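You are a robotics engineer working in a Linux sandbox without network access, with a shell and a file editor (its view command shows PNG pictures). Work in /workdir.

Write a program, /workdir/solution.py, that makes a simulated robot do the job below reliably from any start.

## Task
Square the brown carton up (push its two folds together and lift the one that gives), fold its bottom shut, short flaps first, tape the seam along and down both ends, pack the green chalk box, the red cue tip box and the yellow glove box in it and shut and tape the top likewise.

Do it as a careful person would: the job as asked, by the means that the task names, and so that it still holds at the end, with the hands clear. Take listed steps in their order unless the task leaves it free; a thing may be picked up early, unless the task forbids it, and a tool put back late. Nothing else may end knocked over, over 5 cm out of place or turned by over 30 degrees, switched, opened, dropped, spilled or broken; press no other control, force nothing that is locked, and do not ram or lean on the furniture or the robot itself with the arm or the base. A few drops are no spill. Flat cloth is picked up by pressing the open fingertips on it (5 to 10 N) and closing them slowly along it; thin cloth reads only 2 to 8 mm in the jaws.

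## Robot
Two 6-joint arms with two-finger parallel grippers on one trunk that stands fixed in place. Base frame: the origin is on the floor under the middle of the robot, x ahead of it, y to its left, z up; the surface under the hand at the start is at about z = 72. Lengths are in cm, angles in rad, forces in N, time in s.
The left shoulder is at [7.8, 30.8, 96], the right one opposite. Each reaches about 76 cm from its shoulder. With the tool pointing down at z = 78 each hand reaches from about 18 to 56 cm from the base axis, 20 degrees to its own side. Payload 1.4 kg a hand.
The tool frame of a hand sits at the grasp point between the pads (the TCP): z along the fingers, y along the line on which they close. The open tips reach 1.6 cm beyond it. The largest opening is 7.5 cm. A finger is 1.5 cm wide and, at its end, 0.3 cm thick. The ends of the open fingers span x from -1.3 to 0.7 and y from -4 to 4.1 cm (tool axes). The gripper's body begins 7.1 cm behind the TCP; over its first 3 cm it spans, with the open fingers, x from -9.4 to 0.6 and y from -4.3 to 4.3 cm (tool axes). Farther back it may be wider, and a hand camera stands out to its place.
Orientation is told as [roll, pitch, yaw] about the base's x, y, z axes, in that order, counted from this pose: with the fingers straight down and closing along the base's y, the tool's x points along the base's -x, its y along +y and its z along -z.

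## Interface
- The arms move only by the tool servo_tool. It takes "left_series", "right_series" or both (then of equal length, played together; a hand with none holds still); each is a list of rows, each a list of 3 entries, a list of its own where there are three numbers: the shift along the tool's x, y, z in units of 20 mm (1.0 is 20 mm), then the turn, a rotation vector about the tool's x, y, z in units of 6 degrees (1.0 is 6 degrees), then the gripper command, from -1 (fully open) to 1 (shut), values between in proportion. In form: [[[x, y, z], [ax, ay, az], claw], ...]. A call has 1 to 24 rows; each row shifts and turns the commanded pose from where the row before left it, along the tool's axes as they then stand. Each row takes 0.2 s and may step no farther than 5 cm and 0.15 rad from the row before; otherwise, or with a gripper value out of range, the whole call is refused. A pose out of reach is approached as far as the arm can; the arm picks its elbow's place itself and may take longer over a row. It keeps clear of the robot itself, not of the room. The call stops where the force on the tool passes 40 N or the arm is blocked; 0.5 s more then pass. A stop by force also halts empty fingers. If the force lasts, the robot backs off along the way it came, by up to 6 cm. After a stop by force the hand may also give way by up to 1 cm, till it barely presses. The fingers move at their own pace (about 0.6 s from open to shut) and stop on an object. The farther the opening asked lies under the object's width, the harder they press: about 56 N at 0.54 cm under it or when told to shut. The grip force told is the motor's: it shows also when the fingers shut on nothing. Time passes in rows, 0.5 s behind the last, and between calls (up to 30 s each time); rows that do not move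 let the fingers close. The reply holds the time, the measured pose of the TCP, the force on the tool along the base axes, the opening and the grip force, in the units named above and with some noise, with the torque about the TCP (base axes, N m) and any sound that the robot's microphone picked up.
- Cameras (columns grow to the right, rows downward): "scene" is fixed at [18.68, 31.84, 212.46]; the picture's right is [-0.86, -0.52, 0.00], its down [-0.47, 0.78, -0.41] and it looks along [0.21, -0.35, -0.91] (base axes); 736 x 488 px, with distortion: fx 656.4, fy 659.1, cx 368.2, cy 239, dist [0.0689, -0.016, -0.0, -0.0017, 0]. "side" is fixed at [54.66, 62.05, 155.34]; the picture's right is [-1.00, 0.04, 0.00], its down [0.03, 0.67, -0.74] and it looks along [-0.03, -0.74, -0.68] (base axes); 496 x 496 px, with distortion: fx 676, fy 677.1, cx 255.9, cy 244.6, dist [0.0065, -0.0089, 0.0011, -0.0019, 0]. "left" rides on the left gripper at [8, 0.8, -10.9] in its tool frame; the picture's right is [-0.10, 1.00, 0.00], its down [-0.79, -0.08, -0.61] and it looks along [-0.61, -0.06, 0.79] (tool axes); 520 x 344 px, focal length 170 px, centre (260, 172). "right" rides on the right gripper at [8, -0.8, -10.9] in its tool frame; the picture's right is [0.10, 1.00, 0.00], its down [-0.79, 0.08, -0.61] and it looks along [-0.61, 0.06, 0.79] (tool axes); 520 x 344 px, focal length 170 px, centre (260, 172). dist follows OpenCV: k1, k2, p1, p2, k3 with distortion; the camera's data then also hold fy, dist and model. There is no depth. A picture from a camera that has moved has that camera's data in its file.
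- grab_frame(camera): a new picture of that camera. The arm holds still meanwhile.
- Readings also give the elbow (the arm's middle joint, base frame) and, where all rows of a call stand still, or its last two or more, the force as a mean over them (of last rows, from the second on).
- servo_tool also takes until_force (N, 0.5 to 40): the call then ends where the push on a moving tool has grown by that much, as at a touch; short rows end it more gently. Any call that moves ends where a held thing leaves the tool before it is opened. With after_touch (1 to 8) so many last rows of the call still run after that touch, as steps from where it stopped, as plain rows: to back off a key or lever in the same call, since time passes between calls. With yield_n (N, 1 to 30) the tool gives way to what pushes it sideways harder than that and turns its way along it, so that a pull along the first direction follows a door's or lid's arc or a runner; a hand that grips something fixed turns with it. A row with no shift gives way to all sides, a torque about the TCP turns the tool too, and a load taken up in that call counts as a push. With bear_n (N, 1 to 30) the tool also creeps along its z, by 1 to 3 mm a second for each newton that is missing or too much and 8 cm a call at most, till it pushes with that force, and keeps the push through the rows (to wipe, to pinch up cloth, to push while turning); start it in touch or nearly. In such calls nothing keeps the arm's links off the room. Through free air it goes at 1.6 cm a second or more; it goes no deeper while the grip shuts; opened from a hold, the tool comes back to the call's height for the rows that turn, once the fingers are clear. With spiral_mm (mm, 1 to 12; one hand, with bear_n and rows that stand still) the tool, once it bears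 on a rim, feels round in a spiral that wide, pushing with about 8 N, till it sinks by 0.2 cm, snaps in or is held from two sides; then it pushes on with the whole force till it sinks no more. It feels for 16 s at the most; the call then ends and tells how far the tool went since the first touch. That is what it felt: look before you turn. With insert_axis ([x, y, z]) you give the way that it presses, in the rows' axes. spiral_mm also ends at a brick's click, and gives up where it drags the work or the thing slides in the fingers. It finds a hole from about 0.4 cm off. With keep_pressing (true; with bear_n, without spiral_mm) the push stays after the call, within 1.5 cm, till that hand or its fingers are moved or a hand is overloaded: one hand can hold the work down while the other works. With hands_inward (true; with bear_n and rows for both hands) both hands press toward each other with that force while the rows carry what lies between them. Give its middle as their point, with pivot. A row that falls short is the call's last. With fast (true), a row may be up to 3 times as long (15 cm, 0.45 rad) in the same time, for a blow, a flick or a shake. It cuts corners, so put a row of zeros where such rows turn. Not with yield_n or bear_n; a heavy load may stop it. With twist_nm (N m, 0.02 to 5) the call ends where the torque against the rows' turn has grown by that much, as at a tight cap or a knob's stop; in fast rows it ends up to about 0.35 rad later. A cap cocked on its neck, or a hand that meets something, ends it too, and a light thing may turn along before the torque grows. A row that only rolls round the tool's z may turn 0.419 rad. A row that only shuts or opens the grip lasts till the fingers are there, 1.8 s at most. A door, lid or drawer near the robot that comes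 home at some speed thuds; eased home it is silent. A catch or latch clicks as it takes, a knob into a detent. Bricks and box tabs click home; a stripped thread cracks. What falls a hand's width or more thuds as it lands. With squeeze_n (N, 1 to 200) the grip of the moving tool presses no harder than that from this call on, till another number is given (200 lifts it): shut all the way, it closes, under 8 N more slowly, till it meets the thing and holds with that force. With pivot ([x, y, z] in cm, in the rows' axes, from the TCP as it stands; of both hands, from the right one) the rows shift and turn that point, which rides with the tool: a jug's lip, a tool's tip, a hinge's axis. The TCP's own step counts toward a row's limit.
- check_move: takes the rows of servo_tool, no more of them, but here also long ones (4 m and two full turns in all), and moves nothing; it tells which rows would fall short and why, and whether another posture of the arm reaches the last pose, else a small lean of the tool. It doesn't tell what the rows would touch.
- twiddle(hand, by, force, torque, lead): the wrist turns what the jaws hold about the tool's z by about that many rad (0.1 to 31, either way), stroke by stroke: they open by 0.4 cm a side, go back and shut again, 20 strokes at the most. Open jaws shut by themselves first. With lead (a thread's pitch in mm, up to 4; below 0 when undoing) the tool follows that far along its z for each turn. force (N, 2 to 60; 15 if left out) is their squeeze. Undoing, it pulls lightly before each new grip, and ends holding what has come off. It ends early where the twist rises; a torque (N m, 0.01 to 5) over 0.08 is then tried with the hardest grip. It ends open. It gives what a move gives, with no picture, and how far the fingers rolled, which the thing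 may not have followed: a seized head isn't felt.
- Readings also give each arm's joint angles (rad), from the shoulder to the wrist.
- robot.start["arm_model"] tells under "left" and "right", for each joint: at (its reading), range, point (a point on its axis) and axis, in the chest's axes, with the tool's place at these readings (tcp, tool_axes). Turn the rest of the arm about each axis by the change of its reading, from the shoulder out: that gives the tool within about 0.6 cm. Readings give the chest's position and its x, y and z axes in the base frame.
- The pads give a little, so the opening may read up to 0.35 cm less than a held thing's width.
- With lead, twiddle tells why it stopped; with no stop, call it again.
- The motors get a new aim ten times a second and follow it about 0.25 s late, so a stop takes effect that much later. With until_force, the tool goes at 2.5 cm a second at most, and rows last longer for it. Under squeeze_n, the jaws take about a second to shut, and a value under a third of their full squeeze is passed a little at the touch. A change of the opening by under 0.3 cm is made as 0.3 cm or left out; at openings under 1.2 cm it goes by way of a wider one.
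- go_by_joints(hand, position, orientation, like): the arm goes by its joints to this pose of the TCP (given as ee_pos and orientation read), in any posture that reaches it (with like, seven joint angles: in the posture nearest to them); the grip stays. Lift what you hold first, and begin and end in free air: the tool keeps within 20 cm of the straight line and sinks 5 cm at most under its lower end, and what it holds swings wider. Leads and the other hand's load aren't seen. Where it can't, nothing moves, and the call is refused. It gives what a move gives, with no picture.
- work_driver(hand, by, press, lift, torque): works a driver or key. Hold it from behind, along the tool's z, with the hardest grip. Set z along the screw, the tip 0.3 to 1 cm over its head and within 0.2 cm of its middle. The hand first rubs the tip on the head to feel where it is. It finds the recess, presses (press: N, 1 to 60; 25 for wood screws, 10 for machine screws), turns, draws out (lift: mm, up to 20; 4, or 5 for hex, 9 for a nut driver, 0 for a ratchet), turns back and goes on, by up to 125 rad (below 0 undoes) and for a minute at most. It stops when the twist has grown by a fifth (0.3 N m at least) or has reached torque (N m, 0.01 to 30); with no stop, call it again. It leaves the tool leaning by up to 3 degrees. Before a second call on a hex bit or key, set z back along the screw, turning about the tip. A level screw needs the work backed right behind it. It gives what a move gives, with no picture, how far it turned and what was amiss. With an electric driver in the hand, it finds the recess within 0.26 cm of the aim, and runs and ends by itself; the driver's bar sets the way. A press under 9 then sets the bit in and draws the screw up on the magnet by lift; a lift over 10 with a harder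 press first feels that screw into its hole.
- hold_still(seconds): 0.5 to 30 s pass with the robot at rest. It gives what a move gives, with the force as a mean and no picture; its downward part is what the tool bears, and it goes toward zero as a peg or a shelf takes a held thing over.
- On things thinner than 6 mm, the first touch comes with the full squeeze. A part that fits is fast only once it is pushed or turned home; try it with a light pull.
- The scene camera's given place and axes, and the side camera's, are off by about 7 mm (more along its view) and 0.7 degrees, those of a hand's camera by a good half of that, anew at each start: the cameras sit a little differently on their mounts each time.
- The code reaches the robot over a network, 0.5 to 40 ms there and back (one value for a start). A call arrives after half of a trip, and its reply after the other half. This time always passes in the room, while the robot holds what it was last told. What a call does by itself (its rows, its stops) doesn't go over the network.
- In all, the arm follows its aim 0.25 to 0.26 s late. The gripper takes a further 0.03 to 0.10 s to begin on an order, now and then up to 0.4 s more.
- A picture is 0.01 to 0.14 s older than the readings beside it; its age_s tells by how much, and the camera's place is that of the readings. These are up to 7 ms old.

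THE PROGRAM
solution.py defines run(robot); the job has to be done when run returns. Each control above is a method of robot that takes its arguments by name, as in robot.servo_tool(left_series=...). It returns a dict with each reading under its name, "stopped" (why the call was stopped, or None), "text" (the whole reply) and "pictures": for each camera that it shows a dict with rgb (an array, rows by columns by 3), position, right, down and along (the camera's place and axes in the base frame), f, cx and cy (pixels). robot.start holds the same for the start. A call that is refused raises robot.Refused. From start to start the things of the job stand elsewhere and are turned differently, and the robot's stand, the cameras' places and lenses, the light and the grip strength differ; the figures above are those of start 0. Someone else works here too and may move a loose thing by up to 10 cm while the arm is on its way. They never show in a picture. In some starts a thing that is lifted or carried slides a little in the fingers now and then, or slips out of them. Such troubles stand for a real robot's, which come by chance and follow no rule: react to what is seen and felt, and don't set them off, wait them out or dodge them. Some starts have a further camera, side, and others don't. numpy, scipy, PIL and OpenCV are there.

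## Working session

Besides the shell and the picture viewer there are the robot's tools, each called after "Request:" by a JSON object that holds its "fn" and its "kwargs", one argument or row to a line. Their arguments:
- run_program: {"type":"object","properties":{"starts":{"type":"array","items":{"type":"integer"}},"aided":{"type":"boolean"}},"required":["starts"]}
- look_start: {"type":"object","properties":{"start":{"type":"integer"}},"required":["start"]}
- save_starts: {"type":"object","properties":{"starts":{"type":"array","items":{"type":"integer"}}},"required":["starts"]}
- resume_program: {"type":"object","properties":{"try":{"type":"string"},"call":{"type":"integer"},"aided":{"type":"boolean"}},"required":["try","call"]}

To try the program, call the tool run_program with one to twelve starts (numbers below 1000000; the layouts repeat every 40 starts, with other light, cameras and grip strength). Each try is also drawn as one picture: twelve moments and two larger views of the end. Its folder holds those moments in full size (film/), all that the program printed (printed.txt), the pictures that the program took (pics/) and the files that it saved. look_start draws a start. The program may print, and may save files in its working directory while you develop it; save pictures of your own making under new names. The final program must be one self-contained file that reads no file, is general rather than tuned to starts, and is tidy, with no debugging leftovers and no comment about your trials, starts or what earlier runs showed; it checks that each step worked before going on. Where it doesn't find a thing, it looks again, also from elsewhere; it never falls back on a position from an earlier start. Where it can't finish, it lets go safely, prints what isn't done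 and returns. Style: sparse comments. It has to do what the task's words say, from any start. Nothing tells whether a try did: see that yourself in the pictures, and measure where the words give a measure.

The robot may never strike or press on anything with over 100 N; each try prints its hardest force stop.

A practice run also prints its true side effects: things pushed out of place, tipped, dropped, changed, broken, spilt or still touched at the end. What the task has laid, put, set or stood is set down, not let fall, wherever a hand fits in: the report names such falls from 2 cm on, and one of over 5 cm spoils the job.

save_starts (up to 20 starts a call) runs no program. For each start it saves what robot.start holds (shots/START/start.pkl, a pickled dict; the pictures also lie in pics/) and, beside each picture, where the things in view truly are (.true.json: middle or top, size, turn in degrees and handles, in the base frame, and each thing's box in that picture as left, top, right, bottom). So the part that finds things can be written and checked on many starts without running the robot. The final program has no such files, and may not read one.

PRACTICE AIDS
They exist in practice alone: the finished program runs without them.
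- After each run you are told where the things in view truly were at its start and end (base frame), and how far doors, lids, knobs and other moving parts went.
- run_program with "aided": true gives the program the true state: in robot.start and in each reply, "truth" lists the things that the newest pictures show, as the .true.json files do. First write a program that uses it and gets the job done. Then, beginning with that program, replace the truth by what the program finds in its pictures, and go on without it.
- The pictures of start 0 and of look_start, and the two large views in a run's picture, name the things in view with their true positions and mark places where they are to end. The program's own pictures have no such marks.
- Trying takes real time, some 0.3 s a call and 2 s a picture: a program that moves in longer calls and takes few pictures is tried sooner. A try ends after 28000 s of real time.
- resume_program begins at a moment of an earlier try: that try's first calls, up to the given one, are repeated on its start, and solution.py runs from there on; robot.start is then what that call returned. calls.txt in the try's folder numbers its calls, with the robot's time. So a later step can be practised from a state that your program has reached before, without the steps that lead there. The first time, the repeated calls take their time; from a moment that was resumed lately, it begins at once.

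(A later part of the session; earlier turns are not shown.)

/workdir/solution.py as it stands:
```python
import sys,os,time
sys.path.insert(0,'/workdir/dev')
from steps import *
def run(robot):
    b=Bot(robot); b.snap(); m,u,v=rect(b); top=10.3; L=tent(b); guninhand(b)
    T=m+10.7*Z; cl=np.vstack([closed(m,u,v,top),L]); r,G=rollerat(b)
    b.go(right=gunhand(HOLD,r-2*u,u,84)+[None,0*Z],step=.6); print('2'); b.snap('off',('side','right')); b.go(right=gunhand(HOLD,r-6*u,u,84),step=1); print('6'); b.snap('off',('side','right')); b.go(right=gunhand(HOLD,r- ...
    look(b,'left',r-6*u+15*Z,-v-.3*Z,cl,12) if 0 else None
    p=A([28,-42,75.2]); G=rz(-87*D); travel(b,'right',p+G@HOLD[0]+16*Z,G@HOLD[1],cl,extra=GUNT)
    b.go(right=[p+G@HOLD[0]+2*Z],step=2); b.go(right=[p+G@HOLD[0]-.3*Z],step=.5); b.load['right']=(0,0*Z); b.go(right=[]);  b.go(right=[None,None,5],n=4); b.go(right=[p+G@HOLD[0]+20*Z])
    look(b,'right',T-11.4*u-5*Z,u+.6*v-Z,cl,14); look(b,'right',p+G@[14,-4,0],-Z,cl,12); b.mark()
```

View /workdir/v/a.jpg

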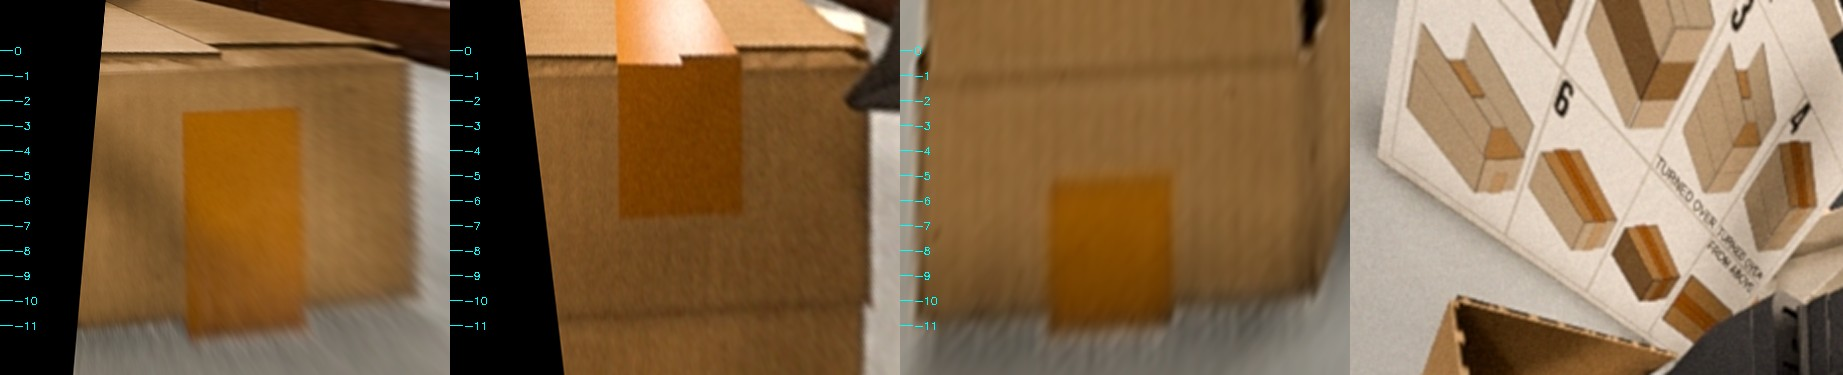

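```bash
cd /workdir; wc -l dev/*.py solution.py
```

```text
  133 dev/arm.py
   88 dev/ba.py
   12 dev/clear.py
   32 dev/errfit.py
   31 dev/fake.py
   27 dev/guardfit.py
   22 dev/keepfit.py
   44 dev/kin.py
   64 dev/lib.py
   18 dev/mont.py
  105 dev/plan.py
   79 dev/sfm.py
  195 dev/steps.py
   30 dev/util.py
   11 solution.py
  891 total
```

```bash
cd /workdir; cat dev/kin.py dev/arm.py
```

```text
import numpy as np
from scipy.spatial.transform import Rotation as Rot
A=np.array
def rx(a): c,s=np.cos(a),np.sin(a); return A([[1,0,0],[0,c,-s],[0,s,c]])
def ry(a): c,s=np.cos(a),np.sin(a); return A([[c,0,s],[0,1,0],[-s,0,c]])
def rz(a): c,s=np.cos(a),np.sin(a); return A([[c,-s,0],[s,c,0],[0,0,1]])
DOWN=np.diag([-1.,1,-1]); AHEAD=A([[0,0,1.],[0,1,0],[-1,0,0]])
LO=A([-2.583,-1.536,0.035,-1.536,0.035,-2.059]); HI=A([3.019,2.059,3.054,1.536,3.107,2.059])
SG={'left':-1,'right':1}
FORE=np.hypot(24.5,6); BEND=np.arctan2(6,24.5)
def fk(side,q,links=False):
    g=SG[side]; B=rz(g*q[0]); sh=A([6,-30*g,96.])+B@[2,0,0]
    el=sh+B@ry(q[1])@[0,0,26.4]
    wr=el+B@ry(q[1]+q[2]-np.pi/2)@[24.5,0,6]
    M=B@ry(q[1]+q[2]-np.pi/2+q[3]); W=wr+M@[7.4,0,0]
    R=M@rz(-g*(q[4]-np.pi/2))@rx(g*q[5])@AHEAD
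    p=W+R@[4.4,0,16.63]
    return (p,R,sh,el,wr,W) if links else (p,R)
def ik(side,p,R):
    g=SG[side]; W=p-R@[4.4,0,16.63]-[6,-30*g,96]
    a=np.arctan2(W[1],W[0]); N=rz(-a)@R@AHEAD.T
    yaw=np.arcsin(np.clip(N[1,0],-1,1)); phi=np.arctan2(-N[2,0],N[0,0]); roll=np.arctan2(-N[1,2],N[1,1])
    if phi<-2: phi+=2*np.pi
    r=np.hypot(W[0],W[1])-2-7.4*np.cos(phi); h=W[2]+7.4*np.sin(phi)
    d=np.hypot(r,h); over=d-(26.4+FORE)
    c=np.clip((d*d-26.4**2-FORE**2)/(2*26.4*FORE),-1,1); e=np.arccos(c)
    q2=np.arctan2(r,h)-np.arctan2(FORE*np.sin(e),26.4+FORE*np.cos(e)); q4=e+BEND
    q=A([g*a,q2,q4,phi-q2-q4+np.pi/2,np.pi/2-g*yaw,g*roll])
    return q,min(np.min(q-LO),np.min(HI-q),-over/5)
def ori(o): return rz(o[2])@ry(o[1])@rx(o[0])@DOWN
def rpy(R): return Rot.from_matrix(R@DOWN).as_euler('xyz')
def rv(R): return Rot.from_matrix(R).as_rotvec()
def rm(v): return Rot.from_rotvec(v).as_matrix()
def unit(v): v=np.asarray(v,float); return v/np.linalg.norm(v)
def frame(z,x=None,y=None):
    z=unit(z)
    if x is not None:
        y=unit(np.cross(z,x)); return np.column_stack([np.cross(y,z),y,z])
    x=unit(np.cross(y,z)); return np.column_stack([x,np.cross(z,x),z])
def jac(side,q):
    p,R=fk(side,q); J=np.zeros((6,6))
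    for j in range(6):
        p1,R1=fk(side,q+1e-5*np.eye(6)[j]); J[:,j]=np.r_[(p1-p)/100,rv(R1@R.T)]/1e-5
    return J
import numpy as np, cv2, pickle
from kin import *
np.set_printoptions(precision=2,suppress=True,linewidth=170)
D=np.pi/180; Z=A([0,0,1.]); HANDS=('left','right')
FRIC=A([.42,.9,.65,.7,.6,.6])*D
FRIC2=A([.4,1.0,1.2,1.3,1.2,1.3])*D
KP=A([80,80,80,10,10,10.])
OFF2={'right':A([-0.28,-1.03,0.96,-0.92,-0.35,-1.29])*D,'left':A([0.1,0.65,-0.47,1.88,1.28,-4.3])*D}
def slerp(R0,R1,u): return R0@rm(rv(R0.T@R1)*u)
class Bot:
    def __init__(s,robot,off=OFF2):
        s.r=robot; s.last=dict(robot.start); s.off=off; s.truth={}; s.note(s.last); s.k=0
        s.load={h:(0,np.zeros(3)) for h in HANDS}; s.bias={h:np.zeros(3) for h in HANDS}; s.qc={};s.qd={};s.lean={};s.F={};s.claw={}
        for h in HANDS:
            s.sync(h); s.claw[h]=s.last[h+'_opening'] if s.last[h+'_grip_force']<3 else 0
        import glob
        k=A(s.key().split('_'),float); F=[(abs(A(f.split('/')[-1][:-4].split('_'),float)-k).max(),f) for f in glob.glob('/workdir/state/*.pkl')]
        if s.last['t']>0:
            d,f=min(F); print('state',f,d); assert d<0.5; s.__dict__.update(pickle.load(open(f,'rb')))
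    def key(s): return f"{s.last['t']}_{s.last['left_ee_pos'][0]}_{s.last['right_ee_pos'][0]}_{s.last['right_ee_pos'][1]}"
    def save(s): pickle.dump({k:v for k,v in s.__dict__.items() if k not in('r','last')},open(f"/workdir/state/{s.key()}.pkl",'wb'))
    def mark(s,name=''): s.go(right=[]); print('MARK',name,s.last['t'])
    def sync(s,h):
        s.qc[h]=s.qread(h); s.qd[h]=s.qc[h]+s.off[h]; s.lean[h]=np.zeros(6); s.F[h]=np.zeros(6)
    def note(s,r):
        t=r.get('truth')
        if t:
            for o in (t['things'] if isinstance(t,dict) else t): s.truth[o['name']]=dict(o,t=s.last['t'])
    def qread(s,h): return ik(h,A(s.last[h+'_ee_pos'],float),ori(s.last[h+'_orientation']))[0]
    def pose(s,h): p,R=fk(h,s.qread(h)+s.off[h]); return p+s.bias[h],R
    def goal(s,h): p,R=fk(h,s.qd[h]); return p+s.bias[h],R
    def ik(s,h,p,R): return ik(h,p-s.bias[h],R)
    def play(s,paths,**kw):
        """paths: hand -> list of (q true, opening, wrench)"""
        n=len(next(iter(paths.values())))
        for i in range(0,n,24):
            rows={}
            for h,P in paths.items():
                rows[h]=[]; p,R=fk(h,s.qc[h])
                for q,c,F in P[i:i+24]:
                    s.lean[h]=np.clip(s.lean[h]+(q-s.qd[h])/(0.3*D),-1,1); s.qd[h]=q; s.claw[h]=c; s.F[h]=F
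                    w,com=s.load[h]
                    if w: F=F+np.r_[w*Z,np.cross(fk(h,q)[1]@com/100,w*Z)]
                    s.qc[h]=np.clip(q-s.off[h]+(FRIC2 if w>2 else FRIC)*s.lean[h]+(jac(h,q).T@F/KP if F.any() else 0),LO+.01,HI-.01)
                    p1,R1=fk(h,s.qc[h]); rows[h].append([(R.T@(p1-p)/2).tolist(),(rv(R.T@R1)/(6*D)).tolist(),float(np.clip(1-2*c/7.5,-1,1))]); p,R=p1,R1
            r=s.r.servo_tool(**{h+'_series':v for h,v in rows.items()},**kw); s.last.update(r); s.note(r)
            for k in r:
                if 'sound' in k or 'heard' in k: print('SOUND',r[k])
            for k in r:
                if 'out of reach' in k: print('SHORT',k[:5],r[k]); s.save(); raise RuntimeError('short')
            if r['stopped']:
                print('STOP',r['stopped'])
                for h in paths: s.sync(h)
            s.save()
            if r['stopped']: break
        return r
    def path(s,left=None,right=None,step=2.5,turn=0.09,n=1,joint=False,**kw):
        """each hand: list of waypoints (p,R,opening,force), None keeps"""
        G={h:g for h,g in (('left',left),('right',right)) if g is not None}; out={h:[] for h in G}
        cur={h:(*s.goal(h),s.claw[h],s.F[h]) for h in G}
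        for i in range(max(map(len,G.values()))):
            nxt={}; m=n
            for h,g in G.items():
                w=list(g[i]) if i<len(g) else []; w+=[None]*(4-len(w))
                if w[3] is not None: w[3]=np.r_[w[3],0,0,0][:6]
                w=nxt[h]=[c if x is None else A(x,float) for x,c in zip(w,cur[h])]
                q,mg=s.ik(h,w[0],w[1])
                if mg<0: print('UNREACHABLE',h,w[0],q,mg)
                if joint:
                    q0=s.ik(h,*cur[h][:2])[0]; P=[fk(h,q0+(q-q0)*k/20) for k in range(21)]
                    m=max(m,20*max(max(np.linalg.norm(a[0]-b[0])/step,np.linalg.norm(rv(a[1].T@b[1]))/turn) for a,b in zip(P,P[1:])))
                else: m=max(m,np.linalg.norm(w[0]-cur[h][0])/step,np.linalg.norm(rv(cur[h][1].T@w[1]))/turn)
                m=max(m,np.linalg.norm(w[3][:3]-cur[h][3][:3])/1.5,np.linalg.norm(w[3][3:]-cur[h][3][3:])/0.3)
            m=int(np.ceil(m-1e-6))
            for h in G:
                a,b=cur[h],nxt[h]; q0,q1=s.ik(h,*a[:2])[0],s.ik(h,*b[:2])[0]
                for u in np.arange(1,m+1)/m:
                    out[h].append((q0+(q1-q0)*u if joint else s.ik(h,a[0]+(b[0]-a[0])*u,slerp(a[1],b[1],u))[0],float(b[2]),a[3]+(b[3]-a[3])*u))
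            cur=nxt
        return s.play(out,**kw)
    def go(s,left=None,right=None,**kw): return s.path(None if left is None else [left],None if right is None else [right],**kw)
    def goq(s,left=None,right=None,**kw): return s.go(left,right,joint=True,step=3.2,**kw)
    def show(s,tag='',hands=HANDS):
        for h in hands:
            p,R=s.pose(h); g=s.goal(h)
            print(f"{tag} {h[0]} at {p} err {p-g[0]} rot {np.round(rv(R@g[1].T)/D,1)} F {s.last[h+'_force']} open {s.last[h+'_opening']}")
    def grab(s,cam,name=None):
        r=s.r.grab_frame(camera=cam); s.note(r); pic=r['pictures'][cam]
        if name is not None: pickle.dump({'pic':dict(pic),'read':{k:v for k,v in s.last.items() if k!='pictures'},'truth':dict(s.truth),'off':s.off},open(f'{name}_{cam}.pkl','wb'))
        return pic
    def snap(s,tag='',cams=('side',)):
        s.k+=1
        for c in cams: s.grab(c,f'{s.k:02d}{tag}')
        s.save(); T={k:o for k,o in s.truth.items() if o['t']==s.last['t']}; c=T.get('brown carton',{})
        print(f"[{s.k} {tag}] t={s.last['t']}",c.get('centre'),c.get('yaw'),c.get('tilt'),' '.join(f"{''.join(w[0] for w in k.split()[2:4])}={o['now']:.0f}" for k,o in sorted(T.items()) if 'now' in o and k.startswith('brown')))
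    def low(s,h,pose=None):
        p,R=pose or s.pose(h); w=s.last[h+'_opening']/2+.25
        return min((p+R@[x,y,1.6])[2] for x in(-.9,.6) for y in(-w,w))
    def touch(s,hands=HANDS,z=72,up=0.4):
        """sink on to a known surface, correct the height, rise again"""
        g={h:s.goal(h) for h in hands}
        s.go(**{h:[g[h][0]-Z*(s.low(h,g[h])-z+1.6)] for h in hands},step=.5)
        for h in hands: d=z-s.low(h); s.bias[h]=s.bias[h]+d*Z; print('touch',h,round(d,2),s.bias[h],s.last[h+'_force'])
        if up is not None:
            g={h:s.goal(h) for h in hands}; s.go(**{h:[g[h][0]-Z*(s.low(h,g[h])-z-up)] for h in hands},step=.7)
def tip(p,R,n=None):
    if n is None: return p-R@[-0.1,0,1.6]
    k=np.clip(4*(unit(n)@R),-1,1); return p-R@[-.15+.75*k[0],.3*k[1],1.6]
def gunpose(b):
    g=b.truth['red tape gun']; return A(g['centre']),rz(g['yaw']*D)
def gunsay(b,tag=''):
    g=b.truth['red tape gun']; print('   gun',tag,g['t'],g['centre'],g['yaw'],g['tilt'],g.get('handles'))
ROLLER=A([14.15,-5.05,0.1])
def gunframe(u,al):
    f=-unit(u); x=np.cos(al*D)*f-np.sin(al*D)*Z; y=np.sin(al*D)*f+np.cos(al*D)*Z
    return np.column_stack([x,y,np.cross(x,y)])
def gunhand(hold,at,u,al):
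    G=gunframe(u,al); return [A(at,float)+G@(hold[0]-ROLLER),G@hold[1]]
def guninhand(b,h='right'):
    g=b.truth['red tape gun']; p,R=b.pose(h)
    print('   gun t',g['t'],'centre in tool',R.T@(A(g['centre'])-p),'handle',R.T@(A(g['handles'][0])-p),'tilt',g['tilt'],'yaw',g['yaw'],'grip',b.last[h+'_grip_force'],'open',b.last[h+'_opening'],'M',b.last[h+'_moment'])

def rollerat(b,h='right'):
    p,R=b.pose(h); G=R@b.hold[1].T; return p+G@(ROLLER-b.hold[0]),G
def gunshow(b,tag=''):
    r,G=rollerat(b); print(f"{tag} roller {r} pitch {np.arctan2(-G[2,0],G[2,1])/D:.1f} lean {np.arcsin(G[2,2])/D:.1f} F {b.last['right_force']} M {b.last['right_moment']} open {b.last['right_opening']}")
def gunforce(w,at,F):
    F=A(F,float); return w+[None,np.r_[F,np.cross((A(at,float)-w[0])/100,F)]]
def standing(b):
    """centre on table, u (to near end), v (to front wall), shear, from truth"""
    c=b.truth['brown carton']; u=rz(c['yaw']*D)@[1,0,0]
    f=A(c['centre']); k=A(b.truth['brown carton back wall']['centre']); m=(f+k)/2; m[2]=72
    return m,u,unit((f-k)*[1,1,0])
```

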